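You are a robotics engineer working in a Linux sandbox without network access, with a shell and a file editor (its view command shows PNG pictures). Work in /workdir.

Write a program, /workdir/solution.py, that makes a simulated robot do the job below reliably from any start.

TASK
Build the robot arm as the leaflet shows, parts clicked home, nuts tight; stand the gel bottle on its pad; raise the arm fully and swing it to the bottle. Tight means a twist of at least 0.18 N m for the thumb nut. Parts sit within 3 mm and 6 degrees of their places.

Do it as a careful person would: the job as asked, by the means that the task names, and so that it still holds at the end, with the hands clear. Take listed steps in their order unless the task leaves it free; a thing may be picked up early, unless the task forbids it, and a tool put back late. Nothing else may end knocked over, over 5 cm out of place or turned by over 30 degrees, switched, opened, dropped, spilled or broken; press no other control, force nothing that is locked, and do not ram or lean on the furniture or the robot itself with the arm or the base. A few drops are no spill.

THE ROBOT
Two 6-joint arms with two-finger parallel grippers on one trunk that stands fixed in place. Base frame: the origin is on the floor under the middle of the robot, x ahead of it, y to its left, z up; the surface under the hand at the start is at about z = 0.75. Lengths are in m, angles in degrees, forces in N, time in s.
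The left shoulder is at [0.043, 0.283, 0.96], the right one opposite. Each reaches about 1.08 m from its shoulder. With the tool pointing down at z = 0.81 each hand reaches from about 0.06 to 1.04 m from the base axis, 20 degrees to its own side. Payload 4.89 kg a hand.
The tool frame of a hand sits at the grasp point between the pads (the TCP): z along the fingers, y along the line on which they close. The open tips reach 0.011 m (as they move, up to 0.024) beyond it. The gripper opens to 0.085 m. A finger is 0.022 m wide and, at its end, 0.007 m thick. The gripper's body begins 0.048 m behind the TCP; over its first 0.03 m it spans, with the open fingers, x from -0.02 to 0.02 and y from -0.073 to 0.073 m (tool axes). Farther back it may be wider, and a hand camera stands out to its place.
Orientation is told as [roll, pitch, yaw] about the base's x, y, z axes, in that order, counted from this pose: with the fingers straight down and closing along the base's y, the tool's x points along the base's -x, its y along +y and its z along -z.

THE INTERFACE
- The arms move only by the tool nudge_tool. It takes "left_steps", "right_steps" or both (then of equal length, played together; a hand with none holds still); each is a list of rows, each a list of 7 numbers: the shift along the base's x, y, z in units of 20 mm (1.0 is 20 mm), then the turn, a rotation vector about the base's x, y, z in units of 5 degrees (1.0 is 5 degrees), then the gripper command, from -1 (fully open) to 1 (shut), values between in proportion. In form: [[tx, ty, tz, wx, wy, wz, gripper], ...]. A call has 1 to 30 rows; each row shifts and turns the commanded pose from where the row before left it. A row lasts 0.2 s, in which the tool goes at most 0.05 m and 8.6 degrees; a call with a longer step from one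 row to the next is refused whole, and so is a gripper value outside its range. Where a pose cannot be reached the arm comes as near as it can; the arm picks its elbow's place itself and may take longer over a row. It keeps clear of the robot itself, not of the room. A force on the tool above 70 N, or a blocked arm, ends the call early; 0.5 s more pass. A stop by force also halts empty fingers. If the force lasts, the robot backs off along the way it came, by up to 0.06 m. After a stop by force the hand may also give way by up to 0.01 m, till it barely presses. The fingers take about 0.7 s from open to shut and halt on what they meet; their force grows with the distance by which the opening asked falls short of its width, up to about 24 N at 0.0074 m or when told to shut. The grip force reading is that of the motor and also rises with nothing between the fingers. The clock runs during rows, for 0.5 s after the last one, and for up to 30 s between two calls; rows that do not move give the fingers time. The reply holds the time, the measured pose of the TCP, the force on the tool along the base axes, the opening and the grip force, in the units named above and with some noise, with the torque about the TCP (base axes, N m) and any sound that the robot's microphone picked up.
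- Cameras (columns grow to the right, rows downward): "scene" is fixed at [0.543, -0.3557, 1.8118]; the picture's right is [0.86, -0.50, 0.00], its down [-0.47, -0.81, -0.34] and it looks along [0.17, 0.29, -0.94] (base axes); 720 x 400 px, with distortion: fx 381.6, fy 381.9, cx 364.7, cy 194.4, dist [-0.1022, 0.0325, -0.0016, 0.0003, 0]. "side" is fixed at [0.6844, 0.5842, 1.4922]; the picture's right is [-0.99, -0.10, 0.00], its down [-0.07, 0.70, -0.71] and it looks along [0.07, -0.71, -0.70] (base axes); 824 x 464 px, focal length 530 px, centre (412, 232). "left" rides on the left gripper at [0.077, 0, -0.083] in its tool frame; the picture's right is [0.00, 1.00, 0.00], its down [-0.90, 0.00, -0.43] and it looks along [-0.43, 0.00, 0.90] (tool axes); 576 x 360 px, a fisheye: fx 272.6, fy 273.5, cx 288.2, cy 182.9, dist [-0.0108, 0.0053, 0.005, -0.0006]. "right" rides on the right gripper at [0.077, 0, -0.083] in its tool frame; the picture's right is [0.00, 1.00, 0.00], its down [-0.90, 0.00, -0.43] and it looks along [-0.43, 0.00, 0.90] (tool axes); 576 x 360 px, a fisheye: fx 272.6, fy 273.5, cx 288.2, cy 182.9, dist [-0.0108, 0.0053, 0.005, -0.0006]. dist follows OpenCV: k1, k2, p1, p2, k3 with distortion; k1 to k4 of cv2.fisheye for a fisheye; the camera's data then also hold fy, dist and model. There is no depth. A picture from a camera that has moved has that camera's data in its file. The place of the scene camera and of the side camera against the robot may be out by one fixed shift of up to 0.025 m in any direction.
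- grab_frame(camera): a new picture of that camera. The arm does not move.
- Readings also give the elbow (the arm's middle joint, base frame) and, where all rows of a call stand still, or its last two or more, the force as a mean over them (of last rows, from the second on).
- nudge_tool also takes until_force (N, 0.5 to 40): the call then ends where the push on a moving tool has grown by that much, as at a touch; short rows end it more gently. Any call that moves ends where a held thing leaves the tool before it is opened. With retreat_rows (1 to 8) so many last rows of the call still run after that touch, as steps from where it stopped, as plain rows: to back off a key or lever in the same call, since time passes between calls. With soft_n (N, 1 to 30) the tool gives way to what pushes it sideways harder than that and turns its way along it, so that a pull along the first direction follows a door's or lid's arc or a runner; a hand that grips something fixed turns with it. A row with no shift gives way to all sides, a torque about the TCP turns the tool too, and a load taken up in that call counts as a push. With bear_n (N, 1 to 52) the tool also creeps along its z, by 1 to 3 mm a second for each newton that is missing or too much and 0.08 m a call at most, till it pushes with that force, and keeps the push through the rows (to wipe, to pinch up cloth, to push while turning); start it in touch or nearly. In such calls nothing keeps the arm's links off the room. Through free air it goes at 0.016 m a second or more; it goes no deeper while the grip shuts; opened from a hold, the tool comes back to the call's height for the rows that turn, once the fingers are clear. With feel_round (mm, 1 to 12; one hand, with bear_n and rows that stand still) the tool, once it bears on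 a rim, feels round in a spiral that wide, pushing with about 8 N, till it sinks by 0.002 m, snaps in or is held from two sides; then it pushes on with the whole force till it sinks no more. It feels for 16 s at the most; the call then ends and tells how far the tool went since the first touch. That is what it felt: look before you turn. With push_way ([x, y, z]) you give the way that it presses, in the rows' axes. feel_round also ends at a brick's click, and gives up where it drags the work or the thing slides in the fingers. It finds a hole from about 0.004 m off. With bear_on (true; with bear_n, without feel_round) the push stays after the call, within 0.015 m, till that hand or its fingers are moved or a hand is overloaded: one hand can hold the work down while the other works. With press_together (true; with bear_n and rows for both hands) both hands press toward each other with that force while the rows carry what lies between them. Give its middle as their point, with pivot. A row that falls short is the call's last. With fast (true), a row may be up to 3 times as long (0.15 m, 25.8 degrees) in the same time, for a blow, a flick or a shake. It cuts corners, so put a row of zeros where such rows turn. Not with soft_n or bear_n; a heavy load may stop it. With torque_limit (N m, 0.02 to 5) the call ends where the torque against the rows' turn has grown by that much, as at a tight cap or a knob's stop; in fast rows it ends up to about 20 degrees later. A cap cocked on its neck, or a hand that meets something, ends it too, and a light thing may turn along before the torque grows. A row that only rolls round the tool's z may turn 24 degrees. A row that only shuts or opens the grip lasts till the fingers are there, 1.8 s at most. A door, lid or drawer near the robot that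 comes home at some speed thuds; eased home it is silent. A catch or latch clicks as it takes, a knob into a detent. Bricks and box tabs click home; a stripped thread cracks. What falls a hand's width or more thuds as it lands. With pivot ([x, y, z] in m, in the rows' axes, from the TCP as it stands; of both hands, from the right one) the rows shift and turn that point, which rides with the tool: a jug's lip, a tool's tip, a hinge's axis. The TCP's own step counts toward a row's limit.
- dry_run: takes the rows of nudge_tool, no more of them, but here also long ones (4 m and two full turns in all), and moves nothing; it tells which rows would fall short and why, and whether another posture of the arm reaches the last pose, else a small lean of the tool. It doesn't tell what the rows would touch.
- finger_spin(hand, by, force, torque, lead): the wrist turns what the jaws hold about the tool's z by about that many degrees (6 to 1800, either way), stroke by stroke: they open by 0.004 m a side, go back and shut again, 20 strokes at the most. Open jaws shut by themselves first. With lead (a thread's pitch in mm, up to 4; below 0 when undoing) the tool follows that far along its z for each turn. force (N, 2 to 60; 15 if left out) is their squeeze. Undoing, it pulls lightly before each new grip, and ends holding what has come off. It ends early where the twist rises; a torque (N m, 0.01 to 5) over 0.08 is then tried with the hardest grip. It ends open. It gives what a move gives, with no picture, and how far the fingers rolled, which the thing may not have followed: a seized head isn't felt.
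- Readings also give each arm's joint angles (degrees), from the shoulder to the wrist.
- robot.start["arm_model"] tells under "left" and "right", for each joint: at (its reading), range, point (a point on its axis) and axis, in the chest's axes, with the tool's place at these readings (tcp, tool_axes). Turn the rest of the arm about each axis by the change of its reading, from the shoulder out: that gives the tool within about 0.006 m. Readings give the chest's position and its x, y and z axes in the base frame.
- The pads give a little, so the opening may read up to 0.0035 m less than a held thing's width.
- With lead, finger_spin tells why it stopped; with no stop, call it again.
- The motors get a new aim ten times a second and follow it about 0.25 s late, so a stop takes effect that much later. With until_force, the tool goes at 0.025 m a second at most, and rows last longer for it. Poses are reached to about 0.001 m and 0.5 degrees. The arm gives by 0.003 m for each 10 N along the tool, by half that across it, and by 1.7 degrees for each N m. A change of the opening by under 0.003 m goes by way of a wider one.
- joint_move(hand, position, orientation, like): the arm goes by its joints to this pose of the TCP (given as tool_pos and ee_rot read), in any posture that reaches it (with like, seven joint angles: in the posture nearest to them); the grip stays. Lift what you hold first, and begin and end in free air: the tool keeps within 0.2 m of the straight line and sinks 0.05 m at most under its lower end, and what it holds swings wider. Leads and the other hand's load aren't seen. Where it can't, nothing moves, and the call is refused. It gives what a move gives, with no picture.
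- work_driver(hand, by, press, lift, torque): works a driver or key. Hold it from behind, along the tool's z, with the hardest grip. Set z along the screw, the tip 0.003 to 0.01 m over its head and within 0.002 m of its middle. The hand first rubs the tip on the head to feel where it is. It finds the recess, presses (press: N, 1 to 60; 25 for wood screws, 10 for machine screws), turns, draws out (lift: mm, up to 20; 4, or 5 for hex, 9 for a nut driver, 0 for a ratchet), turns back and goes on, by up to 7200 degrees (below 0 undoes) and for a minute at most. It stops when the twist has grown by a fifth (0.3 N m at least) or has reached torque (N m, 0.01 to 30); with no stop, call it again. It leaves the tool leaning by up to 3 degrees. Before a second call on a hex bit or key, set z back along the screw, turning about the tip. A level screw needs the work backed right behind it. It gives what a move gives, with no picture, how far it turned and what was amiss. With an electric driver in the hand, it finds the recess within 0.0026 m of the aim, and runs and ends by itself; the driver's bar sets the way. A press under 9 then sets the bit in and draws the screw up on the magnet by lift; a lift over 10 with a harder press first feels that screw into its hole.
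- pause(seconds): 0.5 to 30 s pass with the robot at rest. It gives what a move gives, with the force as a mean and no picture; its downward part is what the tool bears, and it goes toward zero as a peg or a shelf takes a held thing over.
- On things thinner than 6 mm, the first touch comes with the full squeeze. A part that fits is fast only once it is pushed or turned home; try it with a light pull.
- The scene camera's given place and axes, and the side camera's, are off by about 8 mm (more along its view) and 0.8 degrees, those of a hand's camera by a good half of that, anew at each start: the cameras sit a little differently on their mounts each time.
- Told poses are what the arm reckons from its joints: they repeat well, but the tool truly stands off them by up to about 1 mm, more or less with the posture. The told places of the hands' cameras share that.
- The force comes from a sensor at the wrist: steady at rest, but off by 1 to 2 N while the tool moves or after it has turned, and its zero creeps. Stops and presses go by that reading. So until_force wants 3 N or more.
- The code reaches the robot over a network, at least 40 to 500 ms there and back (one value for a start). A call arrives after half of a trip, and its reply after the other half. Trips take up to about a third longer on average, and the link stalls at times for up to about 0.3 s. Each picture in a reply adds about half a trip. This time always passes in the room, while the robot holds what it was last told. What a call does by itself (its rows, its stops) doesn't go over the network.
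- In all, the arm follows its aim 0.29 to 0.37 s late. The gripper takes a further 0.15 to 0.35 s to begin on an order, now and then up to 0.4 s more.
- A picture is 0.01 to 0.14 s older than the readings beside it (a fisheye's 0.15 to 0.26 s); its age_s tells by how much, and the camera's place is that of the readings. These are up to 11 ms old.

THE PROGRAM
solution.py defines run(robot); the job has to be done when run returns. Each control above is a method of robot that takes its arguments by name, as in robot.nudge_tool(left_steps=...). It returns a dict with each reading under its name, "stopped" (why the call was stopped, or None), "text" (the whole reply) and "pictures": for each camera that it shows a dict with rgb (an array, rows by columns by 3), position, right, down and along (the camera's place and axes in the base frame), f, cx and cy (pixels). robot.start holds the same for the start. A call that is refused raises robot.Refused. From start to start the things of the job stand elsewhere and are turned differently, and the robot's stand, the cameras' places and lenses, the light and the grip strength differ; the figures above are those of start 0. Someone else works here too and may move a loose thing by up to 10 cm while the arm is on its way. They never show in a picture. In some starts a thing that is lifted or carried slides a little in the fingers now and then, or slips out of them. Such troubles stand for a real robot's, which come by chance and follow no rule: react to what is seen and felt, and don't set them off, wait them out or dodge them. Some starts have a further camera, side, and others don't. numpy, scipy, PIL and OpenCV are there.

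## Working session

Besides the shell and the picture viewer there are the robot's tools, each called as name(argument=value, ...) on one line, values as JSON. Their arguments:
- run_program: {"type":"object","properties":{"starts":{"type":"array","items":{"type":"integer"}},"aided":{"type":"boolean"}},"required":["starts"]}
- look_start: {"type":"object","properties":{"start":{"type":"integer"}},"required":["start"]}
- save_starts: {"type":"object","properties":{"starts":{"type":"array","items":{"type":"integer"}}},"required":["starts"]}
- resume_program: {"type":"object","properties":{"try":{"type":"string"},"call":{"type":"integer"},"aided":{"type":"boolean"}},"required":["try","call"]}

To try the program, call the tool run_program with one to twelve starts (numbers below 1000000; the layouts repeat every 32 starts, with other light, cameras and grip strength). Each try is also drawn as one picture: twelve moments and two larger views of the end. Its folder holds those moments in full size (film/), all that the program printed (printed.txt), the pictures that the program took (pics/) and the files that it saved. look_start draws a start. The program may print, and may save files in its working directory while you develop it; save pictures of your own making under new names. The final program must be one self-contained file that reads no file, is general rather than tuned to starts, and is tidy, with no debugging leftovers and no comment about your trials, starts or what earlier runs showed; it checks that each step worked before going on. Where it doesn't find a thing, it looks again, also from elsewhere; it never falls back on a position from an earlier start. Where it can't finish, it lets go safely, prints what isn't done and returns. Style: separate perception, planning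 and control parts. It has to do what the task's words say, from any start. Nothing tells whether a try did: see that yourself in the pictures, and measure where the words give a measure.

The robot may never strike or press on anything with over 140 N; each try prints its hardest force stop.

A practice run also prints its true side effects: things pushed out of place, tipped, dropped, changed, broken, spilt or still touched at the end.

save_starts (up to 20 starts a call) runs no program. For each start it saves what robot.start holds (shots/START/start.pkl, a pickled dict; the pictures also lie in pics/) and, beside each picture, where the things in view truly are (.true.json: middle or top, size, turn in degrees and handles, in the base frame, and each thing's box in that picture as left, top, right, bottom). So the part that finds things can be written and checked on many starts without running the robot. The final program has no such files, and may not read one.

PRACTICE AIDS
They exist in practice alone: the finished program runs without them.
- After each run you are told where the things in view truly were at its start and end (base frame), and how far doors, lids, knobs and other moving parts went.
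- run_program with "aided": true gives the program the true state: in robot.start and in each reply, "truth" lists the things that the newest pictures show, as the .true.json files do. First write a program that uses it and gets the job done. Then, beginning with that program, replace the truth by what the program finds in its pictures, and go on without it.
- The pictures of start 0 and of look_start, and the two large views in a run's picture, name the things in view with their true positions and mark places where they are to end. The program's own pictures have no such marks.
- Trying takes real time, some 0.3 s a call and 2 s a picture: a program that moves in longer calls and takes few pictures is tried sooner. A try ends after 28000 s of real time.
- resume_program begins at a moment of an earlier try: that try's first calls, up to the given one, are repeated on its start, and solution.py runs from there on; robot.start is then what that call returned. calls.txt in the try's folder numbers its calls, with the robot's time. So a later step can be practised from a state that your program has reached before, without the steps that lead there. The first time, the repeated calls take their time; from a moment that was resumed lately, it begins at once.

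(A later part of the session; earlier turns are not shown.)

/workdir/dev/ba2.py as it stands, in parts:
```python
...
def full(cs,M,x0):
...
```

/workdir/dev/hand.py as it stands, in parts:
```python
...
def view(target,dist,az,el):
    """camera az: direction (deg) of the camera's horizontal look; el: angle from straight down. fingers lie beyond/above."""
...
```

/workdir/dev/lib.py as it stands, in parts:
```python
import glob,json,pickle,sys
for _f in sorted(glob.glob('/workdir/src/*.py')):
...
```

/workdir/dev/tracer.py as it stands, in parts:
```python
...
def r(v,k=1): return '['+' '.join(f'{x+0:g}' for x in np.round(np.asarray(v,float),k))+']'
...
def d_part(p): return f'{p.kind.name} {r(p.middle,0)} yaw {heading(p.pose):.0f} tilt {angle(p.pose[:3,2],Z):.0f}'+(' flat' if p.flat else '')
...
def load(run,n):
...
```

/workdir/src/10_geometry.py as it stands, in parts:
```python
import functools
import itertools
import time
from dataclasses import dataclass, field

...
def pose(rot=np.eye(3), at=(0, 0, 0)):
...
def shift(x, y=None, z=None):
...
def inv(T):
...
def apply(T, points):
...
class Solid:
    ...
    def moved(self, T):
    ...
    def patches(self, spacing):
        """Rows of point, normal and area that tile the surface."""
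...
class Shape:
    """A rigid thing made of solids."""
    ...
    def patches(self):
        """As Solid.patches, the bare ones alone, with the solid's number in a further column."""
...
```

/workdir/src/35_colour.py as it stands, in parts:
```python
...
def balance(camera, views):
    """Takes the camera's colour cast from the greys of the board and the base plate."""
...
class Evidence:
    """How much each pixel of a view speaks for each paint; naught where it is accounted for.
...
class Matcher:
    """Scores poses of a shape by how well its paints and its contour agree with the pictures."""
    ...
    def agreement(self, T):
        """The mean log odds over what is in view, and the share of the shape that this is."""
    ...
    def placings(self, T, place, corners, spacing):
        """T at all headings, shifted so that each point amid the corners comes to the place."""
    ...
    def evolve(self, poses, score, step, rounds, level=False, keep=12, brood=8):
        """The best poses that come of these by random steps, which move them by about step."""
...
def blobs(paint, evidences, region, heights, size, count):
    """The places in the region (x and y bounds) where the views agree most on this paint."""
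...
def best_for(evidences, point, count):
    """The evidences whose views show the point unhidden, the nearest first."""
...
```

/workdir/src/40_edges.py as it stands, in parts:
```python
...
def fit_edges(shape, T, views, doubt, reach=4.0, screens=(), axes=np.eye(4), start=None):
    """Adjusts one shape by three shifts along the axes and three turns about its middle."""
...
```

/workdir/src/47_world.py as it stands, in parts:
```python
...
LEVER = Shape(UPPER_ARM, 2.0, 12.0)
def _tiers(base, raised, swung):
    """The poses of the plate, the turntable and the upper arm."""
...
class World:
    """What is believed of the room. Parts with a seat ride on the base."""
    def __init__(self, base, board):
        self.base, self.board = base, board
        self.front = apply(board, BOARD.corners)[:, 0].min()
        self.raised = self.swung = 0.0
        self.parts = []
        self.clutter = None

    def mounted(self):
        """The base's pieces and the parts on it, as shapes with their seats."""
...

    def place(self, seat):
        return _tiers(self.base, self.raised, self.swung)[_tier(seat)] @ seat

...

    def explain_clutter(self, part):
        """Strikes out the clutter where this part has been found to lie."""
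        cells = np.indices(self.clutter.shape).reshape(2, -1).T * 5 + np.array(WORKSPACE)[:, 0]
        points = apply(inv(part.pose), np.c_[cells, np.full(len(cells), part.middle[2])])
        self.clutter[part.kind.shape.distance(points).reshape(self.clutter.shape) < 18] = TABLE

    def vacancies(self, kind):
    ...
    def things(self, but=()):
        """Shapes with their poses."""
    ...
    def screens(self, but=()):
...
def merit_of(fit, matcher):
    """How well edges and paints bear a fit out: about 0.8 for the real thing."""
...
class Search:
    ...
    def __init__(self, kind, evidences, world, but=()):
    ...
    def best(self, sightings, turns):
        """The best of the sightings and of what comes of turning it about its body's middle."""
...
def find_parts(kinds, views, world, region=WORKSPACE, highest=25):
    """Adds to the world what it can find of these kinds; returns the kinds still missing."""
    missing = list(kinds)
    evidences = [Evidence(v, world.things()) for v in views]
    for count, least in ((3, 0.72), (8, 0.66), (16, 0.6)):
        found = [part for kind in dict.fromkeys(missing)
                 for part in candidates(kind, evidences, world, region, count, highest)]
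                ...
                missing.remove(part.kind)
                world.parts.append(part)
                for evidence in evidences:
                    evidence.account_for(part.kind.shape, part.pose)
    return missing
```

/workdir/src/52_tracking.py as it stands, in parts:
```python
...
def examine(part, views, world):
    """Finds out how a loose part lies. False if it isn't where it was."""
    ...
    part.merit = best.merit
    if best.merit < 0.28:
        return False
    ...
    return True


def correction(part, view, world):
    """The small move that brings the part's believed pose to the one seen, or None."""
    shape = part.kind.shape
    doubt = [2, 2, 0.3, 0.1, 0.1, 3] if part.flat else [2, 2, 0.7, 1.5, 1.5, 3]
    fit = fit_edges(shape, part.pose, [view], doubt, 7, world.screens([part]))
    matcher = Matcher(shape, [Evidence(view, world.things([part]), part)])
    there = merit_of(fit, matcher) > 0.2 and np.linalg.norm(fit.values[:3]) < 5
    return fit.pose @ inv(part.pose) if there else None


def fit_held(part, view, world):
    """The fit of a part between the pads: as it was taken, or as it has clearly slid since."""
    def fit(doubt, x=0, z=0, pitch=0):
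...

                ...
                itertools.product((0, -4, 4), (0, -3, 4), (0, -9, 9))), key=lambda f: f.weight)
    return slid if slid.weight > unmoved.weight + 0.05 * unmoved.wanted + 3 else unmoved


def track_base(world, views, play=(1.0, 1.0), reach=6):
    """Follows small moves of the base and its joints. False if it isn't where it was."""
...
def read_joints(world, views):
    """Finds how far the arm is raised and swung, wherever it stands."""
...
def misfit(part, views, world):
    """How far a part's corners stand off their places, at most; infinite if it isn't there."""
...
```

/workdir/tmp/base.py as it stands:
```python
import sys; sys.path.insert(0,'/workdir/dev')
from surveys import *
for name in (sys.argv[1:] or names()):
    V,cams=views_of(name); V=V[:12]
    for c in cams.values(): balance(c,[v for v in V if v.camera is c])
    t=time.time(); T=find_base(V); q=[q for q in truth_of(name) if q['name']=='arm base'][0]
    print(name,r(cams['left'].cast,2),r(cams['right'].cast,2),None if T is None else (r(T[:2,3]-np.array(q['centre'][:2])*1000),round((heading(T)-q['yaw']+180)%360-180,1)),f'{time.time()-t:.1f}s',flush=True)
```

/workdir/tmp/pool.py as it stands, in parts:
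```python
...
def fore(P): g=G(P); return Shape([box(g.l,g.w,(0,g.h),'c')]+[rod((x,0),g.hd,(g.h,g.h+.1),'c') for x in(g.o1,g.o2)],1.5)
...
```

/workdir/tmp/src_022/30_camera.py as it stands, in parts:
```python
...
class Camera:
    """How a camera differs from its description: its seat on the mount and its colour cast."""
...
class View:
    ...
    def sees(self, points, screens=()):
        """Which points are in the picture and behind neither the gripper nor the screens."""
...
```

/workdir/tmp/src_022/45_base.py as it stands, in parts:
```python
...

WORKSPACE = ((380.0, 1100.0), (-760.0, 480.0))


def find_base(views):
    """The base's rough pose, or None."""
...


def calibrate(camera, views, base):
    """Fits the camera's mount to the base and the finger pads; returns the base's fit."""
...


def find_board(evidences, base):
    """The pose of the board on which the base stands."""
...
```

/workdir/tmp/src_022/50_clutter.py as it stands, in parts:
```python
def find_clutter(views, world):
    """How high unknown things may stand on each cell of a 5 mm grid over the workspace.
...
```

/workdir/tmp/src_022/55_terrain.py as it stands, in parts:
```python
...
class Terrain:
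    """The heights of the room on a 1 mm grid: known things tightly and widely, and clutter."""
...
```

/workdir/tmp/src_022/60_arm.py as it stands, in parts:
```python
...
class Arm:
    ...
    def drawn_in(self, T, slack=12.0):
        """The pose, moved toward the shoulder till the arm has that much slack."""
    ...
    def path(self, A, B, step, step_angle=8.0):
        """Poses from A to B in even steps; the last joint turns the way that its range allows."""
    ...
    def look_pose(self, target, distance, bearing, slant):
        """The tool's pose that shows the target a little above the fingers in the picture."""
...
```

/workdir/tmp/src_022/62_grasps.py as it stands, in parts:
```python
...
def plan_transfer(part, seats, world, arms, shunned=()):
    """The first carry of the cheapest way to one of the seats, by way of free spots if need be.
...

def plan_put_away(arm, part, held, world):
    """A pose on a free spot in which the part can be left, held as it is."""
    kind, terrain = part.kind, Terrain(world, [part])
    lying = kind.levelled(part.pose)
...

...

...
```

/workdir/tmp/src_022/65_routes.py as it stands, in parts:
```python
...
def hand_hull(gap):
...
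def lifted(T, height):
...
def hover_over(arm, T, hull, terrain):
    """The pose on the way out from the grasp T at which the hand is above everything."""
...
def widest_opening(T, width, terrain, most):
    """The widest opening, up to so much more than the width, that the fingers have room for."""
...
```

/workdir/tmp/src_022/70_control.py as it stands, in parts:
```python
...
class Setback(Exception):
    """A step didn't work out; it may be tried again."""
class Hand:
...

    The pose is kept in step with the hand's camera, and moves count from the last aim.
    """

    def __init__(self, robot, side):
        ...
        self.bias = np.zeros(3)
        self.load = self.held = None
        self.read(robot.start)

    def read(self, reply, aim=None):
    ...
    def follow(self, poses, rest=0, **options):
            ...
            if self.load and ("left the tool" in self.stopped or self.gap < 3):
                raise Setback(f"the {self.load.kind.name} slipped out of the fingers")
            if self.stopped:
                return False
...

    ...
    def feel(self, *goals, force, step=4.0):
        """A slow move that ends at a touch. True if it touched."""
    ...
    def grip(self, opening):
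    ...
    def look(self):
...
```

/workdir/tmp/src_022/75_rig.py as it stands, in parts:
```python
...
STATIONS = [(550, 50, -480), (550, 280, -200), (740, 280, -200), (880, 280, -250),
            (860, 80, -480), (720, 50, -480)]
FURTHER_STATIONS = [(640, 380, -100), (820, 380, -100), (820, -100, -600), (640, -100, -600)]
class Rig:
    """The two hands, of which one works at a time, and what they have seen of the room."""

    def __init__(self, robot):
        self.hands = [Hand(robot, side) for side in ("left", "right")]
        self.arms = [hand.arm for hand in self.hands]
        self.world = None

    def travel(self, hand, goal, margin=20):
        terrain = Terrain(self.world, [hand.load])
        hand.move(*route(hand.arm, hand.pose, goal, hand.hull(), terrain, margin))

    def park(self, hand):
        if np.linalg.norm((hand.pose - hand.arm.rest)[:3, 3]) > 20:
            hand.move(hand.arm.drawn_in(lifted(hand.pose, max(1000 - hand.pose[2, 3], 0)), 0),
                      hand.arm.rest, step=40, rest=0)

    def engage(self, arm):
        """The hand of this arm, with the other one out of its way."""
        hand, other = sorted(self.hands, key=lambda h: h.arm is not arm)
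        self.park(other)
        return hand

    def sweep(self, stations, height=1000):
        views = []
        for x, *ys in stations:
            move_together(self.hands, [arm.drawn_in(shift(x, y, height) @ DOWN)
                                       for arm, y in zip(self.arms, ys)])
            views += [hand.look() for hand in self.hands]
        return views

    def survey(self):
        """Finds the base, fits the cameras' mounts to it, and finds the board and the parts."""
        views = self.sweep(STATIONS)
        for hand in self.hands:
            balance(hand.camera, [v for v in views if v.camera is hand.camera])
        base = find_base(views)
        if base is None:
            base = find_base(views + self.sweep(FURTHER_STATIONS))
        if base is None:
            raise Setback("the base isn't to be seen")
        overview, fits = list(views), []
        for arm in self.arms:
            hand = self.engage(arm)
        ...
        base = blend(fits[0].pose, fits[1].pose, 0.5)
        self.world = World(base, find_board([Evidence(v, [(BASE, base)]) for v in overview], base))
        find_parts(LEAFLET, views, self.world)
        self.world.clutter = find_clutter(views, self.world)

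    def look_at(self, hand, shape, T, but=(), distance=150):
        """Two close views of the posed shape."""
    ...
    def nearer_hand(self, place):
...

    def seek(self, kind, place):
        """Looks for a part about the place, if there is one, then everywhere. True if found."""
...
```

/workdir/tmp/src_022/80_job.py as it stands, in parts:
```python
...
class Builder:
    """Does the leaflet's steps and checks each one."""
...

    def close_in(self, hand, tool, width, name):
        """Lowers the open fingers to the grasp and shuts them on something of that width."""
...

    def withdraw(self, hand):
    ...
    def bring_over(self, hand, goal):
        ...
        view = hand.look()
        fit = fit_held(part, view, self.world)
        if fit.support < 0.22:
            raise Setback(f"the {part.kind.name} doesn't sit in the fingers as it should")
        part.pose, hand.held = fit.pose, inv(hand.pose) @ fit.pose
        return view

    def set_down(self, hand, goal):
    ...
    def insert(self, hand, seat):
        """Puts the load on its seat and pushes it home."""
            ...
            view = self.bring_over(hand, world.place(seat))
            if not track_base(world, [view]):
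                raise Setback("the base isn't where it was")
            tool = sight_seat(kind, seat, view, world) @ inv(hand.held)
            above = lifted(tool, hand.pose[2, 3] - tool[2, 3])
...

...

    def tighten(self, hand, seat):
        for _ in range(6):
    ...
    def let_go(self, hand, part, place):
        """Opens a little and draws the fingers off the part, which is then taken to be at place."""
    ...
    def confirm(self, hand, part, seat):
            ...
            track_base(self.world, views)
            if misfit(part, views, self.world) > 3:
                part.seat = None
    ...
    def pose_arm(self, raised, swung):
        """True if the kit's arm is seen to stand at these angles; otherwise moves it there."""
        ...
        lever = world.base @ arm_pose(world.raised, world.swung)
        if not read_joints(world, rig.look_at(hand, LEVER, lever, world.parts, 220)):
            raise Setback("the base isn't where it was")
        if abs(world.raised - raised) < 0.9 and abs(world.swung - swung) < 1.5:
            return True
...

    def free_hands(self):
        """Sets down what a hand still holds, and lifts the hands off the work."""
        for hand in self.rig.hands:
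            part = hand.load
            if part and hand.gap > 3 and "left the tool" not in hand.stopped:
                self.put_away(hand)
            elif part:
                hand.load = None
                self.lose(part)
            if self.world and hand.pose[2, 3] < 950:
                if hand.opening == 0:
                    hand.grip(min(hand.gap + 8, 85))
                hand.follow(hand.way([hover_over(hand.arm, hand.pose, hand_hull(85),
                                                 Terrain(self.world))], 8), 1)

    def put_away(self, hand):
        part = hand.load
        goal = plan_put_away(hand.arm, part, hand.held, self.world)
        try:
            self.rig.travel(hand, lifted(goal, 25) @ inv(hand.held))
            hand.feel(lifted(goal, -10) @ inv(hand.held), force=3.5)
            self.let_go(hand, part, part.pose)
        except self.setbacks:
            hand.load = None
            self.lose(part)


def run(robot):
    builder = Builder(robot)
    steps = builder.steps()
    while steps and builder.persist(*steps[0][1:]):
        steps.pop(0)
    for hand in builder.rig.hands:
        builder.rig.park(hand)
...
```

```bash
cd /workdir && python - <<'E'
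p='src/45_base.py'; s=open(p).read()
a=s.index('def find_base'); b=s.index('def calibrate')
s=s[:a]+'''LANDMARKS = Shape(BASE.solids[1:], 3.0, 9.0)


def find_base(views):
    """The base's rough pose, or None."""
    evidences = [Evidence(v) for v in views]
    found = []
    for blob in blobs("teal", evidences, WORKSPACE, [TABLE + 35], 15, 6):
        matcher = Matcher(LANDMARKS, best_for(evidences, blob, 5))
        poses = matcher.placings(shift(0, 0, TABLE + BOARD_TOP), blob, TURNTABLE[0].corners, 20)
        found.append(matcher.evolve(poses, matcher.paint_scores, 10, 6, True, 8, 6))
    if not found:
        return None
    matcher = Matcher(LANDMARKS, evidences)
    T = matcher.evolve(found, matcher.paint_scores, 5, 6, True, 4, 8)
    return T if matcher.agreement(T)[0] > 0.5 else None


'''+s[b:]
s=s.replace('''WORKSPACE = ((380.0, 1100.0), (-760.0, 480.0))


LANDMARKS''','''WORKSPACE = ((380.0, 1100.0), (-760.0, 480.0))
LANDMARKS''')
open(p,'w').write(s)
E
sed -i "s/,f'{time.time()-t:.1f}s'/,'' if T is None else round(Matcher(LANDMARKS,[Evidence(v) for v in V]).agreement(T)[0],2),f'{time.time()-t:.1f}s'/" tmp/base.py; OMP_NUM_THREADS=1 python tmp/base.py | awk '{print $1,$8,$9,$10,$11,$12}' | paste - -
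```

```text
010_start6 ('[-0.8 -3]', -0.1) 0.84 4.9s	010_start7 ('[1.9 -3.9]', -0.2) 0.99 4.7s
016_start0 ('[0.8 3.3]', 0.4) 0.86 3.0s	016_start10 ('[1.1 0.3]', -0.3) 0.85 3.5s
016_start13 ('[1.1 1.5]', 0.8) 0.84 4.0s	016_start14 ('[-4.9 -5.6]', 0.1) 1.0 3.9s
016_start19 ('[1.7 1.4]', 0.1) 0.85 2.8s	016_start2 ('[3.7 -2.5]', 0.7) 0.77 2.7s
016_start21 ('[-2.7 -0.6]', 1.0) 1.11 2.9s	016_start27 ('[3.7 -2.8]', 0.3) 0.86 3.3s
016_start28 ('[-4.2 -0.5]', -0.1) 0.7 2.5s	016_start4 ('[1.9 -4.5]', -0.0) 1.09 2.7s
016_start5 ('[-0.9 -0.3]', 0.1) 0.82 2.9s	016_start8 ('[-3.6 5.5]', -0.6) 0.75 2.8s
021_start21 ('[-2.9 -0.9]', 0.8) 1.1 3.5s	021_start28 ('[-4.1 -0.5]', -0.2) 0.67 3.1s
021_start4 ('[1.7 -4.9]', -0.3) 1.08 3.6s	021_start5 ('[-0.5 -0.9]', -0.2) 0.82 4.3s
022_start0 ('[1.5 2.4]', 0.5) 0.86 3.0s	022_start10 ('[0.3 0.9]', -0.3) 0.84 3.3s
022_start21 ('[-2.9 -0.9]', 0.6) 1.1 7.1s	022_start27 ('[3.8 -2.4]', 0.3) 0.87 4.7s
022_start31 ('[-3.6 -9.2]', -0.0) 0.77 3.5s	022_start8 ('[-3.2 5.2]', -0.7) 0.74 2.8s
```

```bash
cd /workdir
sed -i 's/agreement(T)\[0\] > 0.5 else None/agreement(T)[0] > 0.3 else None/' src/45_base.py; grep -h "spin True" runs/02[12]*/log.txt | cut -c8-80 | paste - -; grep -h -B7 -A1 "spin True" runs/022_start31/log.txt | cut -c1-260 | head -12; grep -h -B4 "slipped out" runs/02*/log.txt | cut -c1-200
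```

```text
spin True [0.1 0.1 -0.5] F [0.7 -1 0.3] roll -27	spin True [-0.1 -0.9 1.8] F [-0.8 0.5 -0.6] roll 8
spin True [-0.2 -1.2 -0.9] F [-0.1 0.6 0.6] roll -33	spin True [-1.4 -0.5 0] F [-0.9 -1.2 -0.2] roll 8
spin True [-0.3 0 -0.2] F [0.5 -0.7 -0.8] roll -26	spin True [-2.2 -1 0.2] F [-1.1 1.1 0.5] roll 11
spin True [-2 2.4 2.7] F [0.1 0.7 -0.8] roll -0	spin True [-2.3 -0.2 1.5] F [1 1 -0.4] roll -27
spin True [-0.8 -0.3 2.4] F [0.3 -0.1 -0.6] roll -35	spin True [0.1 -0.5 2] F [0.5 0.9 0.3] roll 16
spin True [0.4 0 0.5] F [-0.3 0 -0.5] roll 20	spin True [-1.2 -0.8 3.6] F [-0.3 0 0.1] roll -34
spin True [-1.5 -0.2 0.6] F [-1.1 1.3 -0.6] roll 22	spin True [0 -1.1 3.1] F [-1.8 0.4 -1.8] roll 37
spin True [-3.9 -0.8 1] F [1 -0.7 1] roll -33	spin True [-2.8 -1.1 3.3] F [0.3 -1.6 1.1] roll -33
184    feel True [0.2 -0.4 8.3 -0.1 0.3 -0.3] F [0.3 -0.5 1.1]
185    press 8  [0.2 -0.5 6.3 0.2 0.3 0.2] F [0 -0.8 7.8]
186    !  fingers rolled: 1060.0
186    spin False [-1.5 -0.6 4.3] F [-2.9 4.2 -5.2] roll 153
187    !  fingers rolled: 900.0
187    spin False [-2.6 -0.3 1.7] F [-3 4.2 -5.3] roll 154
188    ! the twist at the wrist rose to the torque asked for fingers rolled: 225.0
188    spin True [-3.9 -0.8 1] F [1 -0.7 1] roll -33
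191 #73 track_base True [-0.2 -0.2 -0.2 0.1] joints 0.0 0.2 
--
223    feel True [-1.1 -0.1 12.6 0.2 -0.6 0.1] F [-1 -1.3 0.1]
224    press 8  [-1 -0.3 6.4 0.4 -0.8 0.1] F [3.5 -0.1 8.6]
168 #9 correction [0.3 0. -0.1 -0. -0.  0.7] 
170    feel False [-0.3 0. -0.2 0.  0.1 0.2] F [-0.2 0.2 -0.1]
171    grip 35.9
173    ! stopped in row 8 (right hand): the held thing left the tool; the commanded pose is now the 
173 SAY Setback: the shoulder motor slipped out of the fingers
--
121 #15 correction [-0.8 -0.5 0.1 0 0 0.4] 
123    feel False [0.2 0 0.5 -0.1 0 0] F [0.7 -0.2 -0.4]
124    grip 18.1
126    ! stopped in row 8 (right hand): the held thing left the tool; the commanded pose is now the 
126 SAY Setback: the cell slipped out of the fingers
--
 38 #6 correction [-0.3 0.1 0 0 0 0.1] 
 40    feel False [-0.6 0.3 0.1 -0.1 0.3 -0.4] F [0.2 -0.5 0.5]
 41    grip 17.6
 43    ! stopped in row 24 (right hand): the held thing left the tool; the commanded pose is now th 
 43 SAY Setback: the cell slipped out of the fingers
--
 59 #13 correction [-0.1 0.1 0 0 0 0.7] 
 61    feel False [-0.4 -0.5 0 0.2 0.1 -0.5] F [-0.1 0 -0.1]
 62    grip 18.0
 64    ! stopped in row 8 (right hand): the held thing left the tool; the commanded pose is now the 
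 64 SAY Setback: the cell slipped out of the fingers
```

```bash
cd /workdir && python - <<'E'
def sub(p,*pairs):
    s=open(p).read()
    for a,b in zip(pairs[::2],pairs[1::2]):
        assert s.count(a)==1,(p,a,s.count(a)); s=s.replace(a,b)
    open(p,'w').write(s)
sub('src/10_geometry.py','import functools\nimport itertools\nimport time\n','import collections\nimport contextlib\nimport functools\nimport itertools\n')
sub('dev/lib.py','import glob,json,pickle,sys','import glob,json,pickle,sys,time')
# base
sub('src/45_base.py','def find_base(views):\n    """The base\'s rough pose, or None."""','def find_base(views, landmarks=LANDMARKS):\n    """The base\'s rough pose, or None."""',
 'Matcher(LANDMARKS, best_for','Matcher(landmarks, best_for','Matcher(LANDMARKS, evidences)','Matcher(landmarks, evidences)')
sub('src/47_world.py','''    def place(self, seat):''','''    def landmarks(self):
        """All that stands on the plate, as one shape in the base's frame."""
        tiers = _tiers(np.eye(4), self.raised, self.swung)
        solids = [s.moved(tiers[tier] @ seat) for shape, tier, seat in self.mounted()
                  for s in shape.solids]
        return Shape(solids[1:], 4.0, 9.0)

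    def place(self, seat):''')
# tracking
sub('src/52_tracking.py','if best.merit < 0.28:','if best.merit < 0.4:',
'''    """The fit of a part between the pads: as it was taken, or as it has clearly slid since."""''',
'''    """A part's pose between the pads, as it was taken or has clearly slid since; or None."""''',
'''    return slid if slid.weight > unmoved.weight + 0.05 * unmoved.wanted + 3 else unmoved
''','''    best = slid if slid.weight > unmoved.weight + 0.22 * unmoved.wanted + 2 else unmoved
    return best.pose if _borne_out(best, part, view, world) else None


def _borne_out(fit, part, view, world):
    matcher = Matcher(part.kind.shape, [Evidence(view, world.things([part]), part)])
    return merit_of(fit, matcher) > 0.25


def vanished(world, views):
    """The movable parts whose places lie in plain view and show none of their paints."""
    evidences = [Evidence(v) for v in views]
    gone = []
    for part in (p for p in world.parts if not p.seated or p.kind is BOTTLE):
        points = apply(part.pose, part.kind.shape.patches[::3, :3]) + Z
        plain = [e for e in evidences if np.linalg.norm(e.view.eye - part.middle) < 400
                 and e.view.sees(points, world.screens([part])).mean() > 0.9]
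        if plain and Matcher(part.kind.shape, plain).agreement(part.pose)[0] < -1.3:
            gone.append(part)
    return gone
''',
'''    shape = part.kind.shape
    doubt = [2, 2, 0.3, 0.1, 0.1, 3] if part.flat else [2, 2, 0.7, 1.5, 1.5, 3]
    fit = fit_edges(shape, part.pose, [view], doubt, 7, world.screens([part]))
    matcher = Matcher(shape, [Evidence(view, world.things([part]), part)])
    there = merit_of(fit, matcher) > 0.2 and np.linalg.norm(fit.values[:3]) < 5
''','''    doubt = [2, 2, 0.3, 0.1, 0.1, 3] if part.flat else [2, 2, 0.7, 1.5, 1.5, 3]
    fit = fit_edges(part.kind.shape, part.pose, [view], doubt, 7, world.screens([part]))
    there = _borne_out(fit, part, view, world) and np.linalg.norm(fit.values[:3]) < 5
''')
s=open('src/62_grasps.py').read(); open('src/62_grasps.py','w').write(s[:s.index('\n\ndef plan_put_away')])
sub('src/70_control.py','''        self.load = self.held = None
''','''        self.load = self.held = self.origin = self.dropped = None
''','''                raise Setback(f"the {self.load.kind.name} slipped out of the fingers")
''','''                self.load, self.dropped = None, self.load
                raise Setback(f"the {self.dropped.kind.name} slipped out of the fingers")
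''','''    The pose is kept in step with the hand's camera, and moves count from the last aim.
''','''    The pose is kept in step with the hand's camera, and moves count from the last aim.
    The load is a part that lay at the pose origin and has the pose held in the tool's frame.
''')
s=open('src/75_rig.py').read()
s=s[:s.index('    def seek(self')]+'''    def follow_base(self, views, tracker=track_base):
        if not tracker(self.world, views):
            self.base_astray = True
            raise Setback("the base isn't where it was")

    def lose(self, part):
        self.world.parts.remove(part)
        self.astray.append(part)

    def check_parts(self, views):
        for part in vanished(self.world, views):
            self.lose(part)
        if self.astray:
            raise Setback(f"the {self.astray[0].kind.name} isn't where it was")

    def catch_up(self):
        """Looks for whatever has gone astray."""
        if self.base_astray:
            self.seek_base()
        while self.astray:
            part = self.astray.pop()
            if not self.seek_near(part.kind, part.middle):
                self.seek(part.kind)

    def overview(self):
        """Views of the whole workspace, from another height each time."""
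        for hand in self.hands:
            self.park(hand)
            hand.opening = 85.0
        return self.sweep(STATIONS + FURTHER_STATIONS, next(self.heights))

    def seek_base(self):
        world, views = self.world, self.overview()
        base = find_base(views, world.landmarks())
        if base is not None:
            world.move(base, world.raised, world.swung)
            track_base(world, views, (3, 3), 8)
        self.follow_base(views, read_joints)
        self.base_astray = False

    def seek(self, kind):
        return not find_parts([kind], self.overview(), self.world, WORKSPACE, 105)

    def seek_near(self, kind, place):
        hand, views = self.nearer_hand(place), []
        hand.opening = 85.0
        for bearing, slant in ((0, 8), (100, 25), (-100, 25), (10, 35)):
            tool = hand.arm.look_pose([*place[:2], TABLE + 20], 280, bearing, slant)
            self.travel(hand, hand.arm.drawn_in(tool))
            views.append(hand.look())
        track_base(self.world, views)
        region = [(at - 150, at + 150) for at in place[:2]]
        return not find_parts([kind], views, self.world, region, 105)
'''
open('src/75_rig.py','w').write(s)
sub('src/75_rig.py','''        self.world = None
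''','''        self.world = None
        self.astray, self.base_astray = [], False
        self.heights = itertools.cycle((1000, 1060, 985, 1030))
''','def sweep(self, stations, height=1000):','def sweep(self, stations, height):',
'''        views = self.sweep(STATIONS)
        for hand in self.hands:
            balance(''','''        views = self.sweep(STATIONS, next(self.heights))
        for hand in self.hands:
            balance(''',
'''base = find_base(views + self.sweep(FURTHER_STATIONS))''','''base = find_base(views + self.overview())''',
'''        """Finds the base, fits the cameras' mounts to it, and finds the board and the parts."""
''','''        """Finds the base, fits the cameras' mounts to it, and finds the board and the parts."""
        for hand in self.hands:
            hand.camera = Camera()
''',
'''        self.world = World(base, find_board([Evidence(v, [(BASE, base)]) for v in overview], base))
        find_parts(LEAFLET, views, self.world)
        self.world.clutter = find_clutter(views, self.world)
''','''        world = World(base, find_board([Evidence(v, [(BASE, base)]) for v in overview], base))
        find_parts(LEAFLET, views, world)
        world.clutter = find_clutter(views, world)
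        self.world = world
''')
sub('src/47_world.py','''                world.parts.append(part)
''','''                world.add(part)
''','''    def explain_clutter(self, part):
        """Strikes out the clutter where this part has been found to lie."""
''','''    def add(self, part):
        """Takes in a part, and strikes out the clutter where it has been found to lie."""
        self.parts.append(part)
''','''        self.clutter = None
''','''        self.clutter = np.full(np.ptp(WORKSPACE, axis=1).astype(int) // 5, TABLE, np.float32)
''')

s=open('src/80_job.py').read()
a=s.index('    def __init__(self, robot):'); b=s.index('    def close_in(')
s=s[:a]+'''    def __init__(self, robot):
        self.rig = Rig(robot)
        self.setbacks = (Setback, robot.Refused, ValueError)
        self.shunned = []
        self.posed = False

    @property
    def world(self):
        return self.rig.world

    def remaining(self):
        """The steps that are still to be done: names, actions and how often each may be tried."""
        steps = [] if self.world else [("find the kit", self.rig.survey, 4)]
        for kind in dict.fromkeys(LEAFLET):
            if not self.world or self.world.vacancies(kind):
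                steps.append((f"fit {'a' if len(kind.seats) > 1 else 'the'} {kind.name}",
                              functools.partial(self.fit, kind), 6 + 8 * len(kind.seats)))
        return steps + [("raise and swing the arm", self.finish, 10)] * (not self.posed)

    def work(self):
        """Goes on till the job is done or a step has used up its tries."""
        tried = collections.Counter()
        while self.remaining():
            name, action, tries = self.remaining()[0]
            tried[name] += 1
            if tried[name] > tries:
                break
            try:
                self.rig.catch_up()
                action()
            except self.setbacks as setback:
                print("Setback:", setback)
                self.free_hands()
        for hand in self.rig.hands:
            with contextlib.suppress(*self.setbacks):
                self.rig.park(hand)

    def finish(self):
        self.posed = self.pose_arm(RAISED, SWUNG)

    def fit(self, kind):
        """Carries a part of this kind once: home, or to where it can be taken better."""
        world = self.world
        if kind is FOREARM and not self.pose_arm(0, 0):
            return
        part = self.inspect(kind)
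        threaded = [s for s in world.vacancies(kind) if kind is NUT
                    and np.linalg.norm((world.place(s) - part.pose)[:3, 3]) < 7.5]
        plan = plan_transfer(part, threaded or world.vacancies(kind), world, self.rig.arms,
                             self.shunned)
        if plan is None:
            raise Setback(f"there is no way to take the {kind.name}")
        hand = self.rig.engage(plan.arm)
        self.pick(hand, part, plan)
        if not threaded:
            hand.move(plan.arm.drawn_in(lifted(hand.pose, 25), 0), step=10, rest=0)
        if plan.seat is None:
            self.set_down(hand, plan.goal)
        else:
            if not threaded:
                self.insert(hand, plan.seat)
            if kind is NUT:
                self.tighten(hand)
            self.let_go(hand, part, world.place(plan.seat))
            self.confirm(hand, part, plan.seat)
        self.shunned.clear()

    def inspect(self, kind):
        """The loose part of this kind that is easiest to fit, after a close look at it."""
        world, rig = self.world, self.rig
        if sum(p.kind is kind for p in world.parts) < len(kind.seats):
            rig.seek(kind)
        options = [(p, plan_transfer(p, world.vacancies(kind), world, rig.arms, self.shunned))
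                   for p in world.parts if p.kind is kind and not p.seated]
        if not options:
            raise Setback(f"no loose {kind.name} is to be seen")
        part, plan = min(options, key=lambda option: option[1].cost if option[1] else np.inf)
        hand = rig.engage(plan.arm) if plan else rig.nearer_hand(part.middle)
        views = rig.look_at(hand, kind.shape, part.pose, [part])
        if not examine(part, views, world):
            rig.lose(part)
        rig.check_parts(views)
        return part

    def pick(self, hand, part, plan):
        world, name = self.world, part.kind.name
        tool = plan.start @ plan.grasp
        self.shunned.append(tool)
        hand.opening = 85.0
        self.rig.travel(hand, hover_over(hand.arm, tool, hand_hull(85), Terrain(world)))
        move = correction(part, hand.look(), world)
        if move is None:
            raise Setback(f"the {name} has moved")
        tool, part.pose = move @ tool, move @ part.pose
        hand.grip(widest_opening(tool, plan.width, Terrain(world, [part]), 20))
        self.close_in(hand, tool, plan.width, f"the {name}")
        hand.load, hand.held, hand.origin = part, inv(plan.grasp), move @ plan.start

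'''+s[b:]
s=s[:s.index('    def free_hands(')]+'''    def free_hands(self):
        for hand in self.rig.hands:
            for _ in range(3):
                with contextlib.suppress(*self.setbacks):
                    self.free(hand)
                    break

    def free(self, hand):
        """Puts back what the hand holds, and lifts it off the work."""
        if hand.dropped:
            self.rig.lose(hand.dropped)
            hand.dropped, self.shunned = None, []
        if hand.load:
            tool = hand.origin @ inv(hand.held)
            with contextlib.suppress(*self.setbacks):
                self.rig.travel(hand, hand.arm.drawn_in(lifted(tool, 20), 0))
                hand.feel(lifted(tool, 8), force=3.5)
            if hand.dropped:
                raise Setback("nothing is left to put back")
            hand.feel(lifted(hand.pose, tool[2, 3] - 3 - hand.pose[2, 3]), force=3.5)
            self.let_go(hand, hand.load, hand.load.pose)
        elif self.world and hand.pose[2, 3] < 950:
            if hand.opening == 0:
                hand.grip(min(hand.gap + 8, 85))
            self.withdraw(hand)


def run(robot):
    builder = Builder(robot)
    builder.work()
    undone = [name for name, _, _ in builder.remaining()]
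    print("Not done: " + "; ".join(undone) if undone else "The arm is built, raised and swung.")
'''
open('src/80_job.py','w').write(s)
sub('src/80_job.py','''        fit = fit_held(part, view, self.world)
        if fit.support < 0.22:
            raise Setback(f"the {part.kind.name} doesn't sit in the fingers as it should")
        part.pose, hand.held = fit.pose, inv(hand.pose) @ fit.pose
''','''        seen = fit_held(part, view, self.world)
        if seen is None:
            raise Setback(f"the {part.kind.name} doesn't sit in the fingers as it should")
        part.pose, hand.held = seen, inv(hand.pose) @ seen
''','''            if not track_base(world, [view]):
                raise Setback("the base isn't where it was")
''','''            self.rig.follow_base([view])
''','def tighten(self, hand, seat):','def tighten(self, hand):',
'''        if not read_joints(world, rig.look_at(hand, LEVER, lever, world.parts, 220)):
            raise Setback("the base isn't where it was")
''','''        views = rig.look_at(hand, LEVER, lever, world.parts, 220)
        rig.follow_base(views, read_joints)
        rig.check_parts(views)
''','misfit(part, views, self.world) > 3:','misfit(part, views, self.world) > 3.5:')
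E
cat > tmp/vanish.py <<'E'
import sys; sys.path.insert(0,'/workdir/dev')
from tracer import *
vals={}
for d in sorted(sum((glob.glob(f'/workdir/runs/{a}*') for a in sys.argv[1:]),[])):
    run=d.split('/')[-1]
    for f in sorted(glob.glob(d+'/rec/*_examine.pkl')+glob.glob(d+'/rec/*_read_joints.pkl')):
        n=int(f.split('/')[-1][:3]); a=load(run,n)
        world,views=(a[2],a[1]) if 'examine' in f else a[:2]
        if 'joints' in f: read_joints(world,views)
        ev=[Evidence(v) for v in views]
        for part in (p for p in world.parts if not p.seated or p.kind is BOTTLE):
            points = apply(part.pose, part.kind.shape.patches[::3, :3]) + Z
            plain = [e for e in ev if np.linalg.norm(e.view.eye - part.middle) < 400 and e.view.sees(points, world.screens([part])).mean() > 0.9]
            if plain:
                g=Matcher(part.kind.shape, plain).agreement(part.pose)[0]; vals.setdefault(part.kind.name,[]).append(g)
                if g<-0.8: print(run,n,d_part(part),f'{g:.2f}',len(plain))
for k,v in vals.items(): print(k,len(v),r(np.percentile(v,[1,5,50]),2))
E
OMP_NUM_THREADS=1 python tmp/vanish.py 021 022
```

```text
021_start21 78 thumb nut [723 21 767] yaw -88 tilt 0 flat -2.00 2
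021_start28 33 counterweight [743 326 759] yaw -102 tilt 0 flat -0.86 1
021_start4 9 cell [698 27 770] yaw -54 tilt 0 flat -2.00 2
022_start0 28 counterweight [659 -51 759] yaw -177 tilt 0 flat -0.81 1
022_start8 75 gel bottle [605 -461 801] yaw -18 tilt 0 flat -1.31 2
022_start8 88 gel bottle [605 -461 801] yaw -18 tilt 0 flat -1.26 1
022_start8 205 forearm [645 -424 770] yaw 1 tilt 0 -0.84 1
022_start8 205 gel bottle [605 -461 801] yaw -18 tilt 0 flat -1.44 2
022_start8 218 forearm [644 -425 767] yaw -180 tilt 0 -0.85 1
022_start8 218 gel bottle [605 -461 801] yaw -18 tilt 0 flat -1.33 2
cell 40 [-0.94 0.87 1.55]
gripper block 91 [0.14 0.53 1.38]
thumb nut 146 [-0.69 -0.08 1.31]
wrist motor 96 [0.2 0.47 1.37]
counterweight 47 [-0.83 -0.22 0.76]
jaw 175 [0.89 1.08 1.81]
battery cover 41 [-0.24 -0.2 0.37]
shoulder motor 45 [0.01 0.29 1.03]
forearm 28 [-0.85 -0.8 0.06]
gel bottle 50 [-1.39 -1.29 0.91]
```

```bash
cd /workdir; ls; wc -l src/*.py dev/*.py; cat solution.py; nproc; free -g
```

```text
dev
pics
runs
shots
solution.py
src
start0
tmp
   255 src/10_geometry.py
   169 src/20_models.py
   142 src/25_kinds.py
    85 src/30_camera.py
   172 src/35_colour.py
   116 src/40_edges.py
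    62 src/45_base.py
   220 src/47_world.py
    25 src/50_clutter.py
   111 src/52_tracking.py
    48 src/55_terrain.py
    91 src/60_arm.py
   216 src/62_grasps.py
    95 src/65_routes.py
   118 src/70_control.py
   139 src/75_rig.py
   269 src/80_job.py
    45 dev/ba.py
    27 dev/ba2.py
    53 dev/cam.py
    25 dev/collect.py
    24 dev/data.py
    47 dev/hand.py
    11 dev/kin.py
    60 dev/lib.py
    55 dev/mech.py
    16 dev/mont.py
    27 dev/ov.py
    19 dev/surveys.py
   116 dev/tracer.py
    27 dev/tune.py
  2885 total
import os; os.environ['OMP_NUM_THREADS']='1'
import sys; sys.path.insert(0,'/workdir/dev')
import tracer
def run(robot): tracer.main(robot)
2
               total        used        free      shared  buff/cache   available
Mem:               3           0           3           0           0           3
Swap:              0           0           0
```

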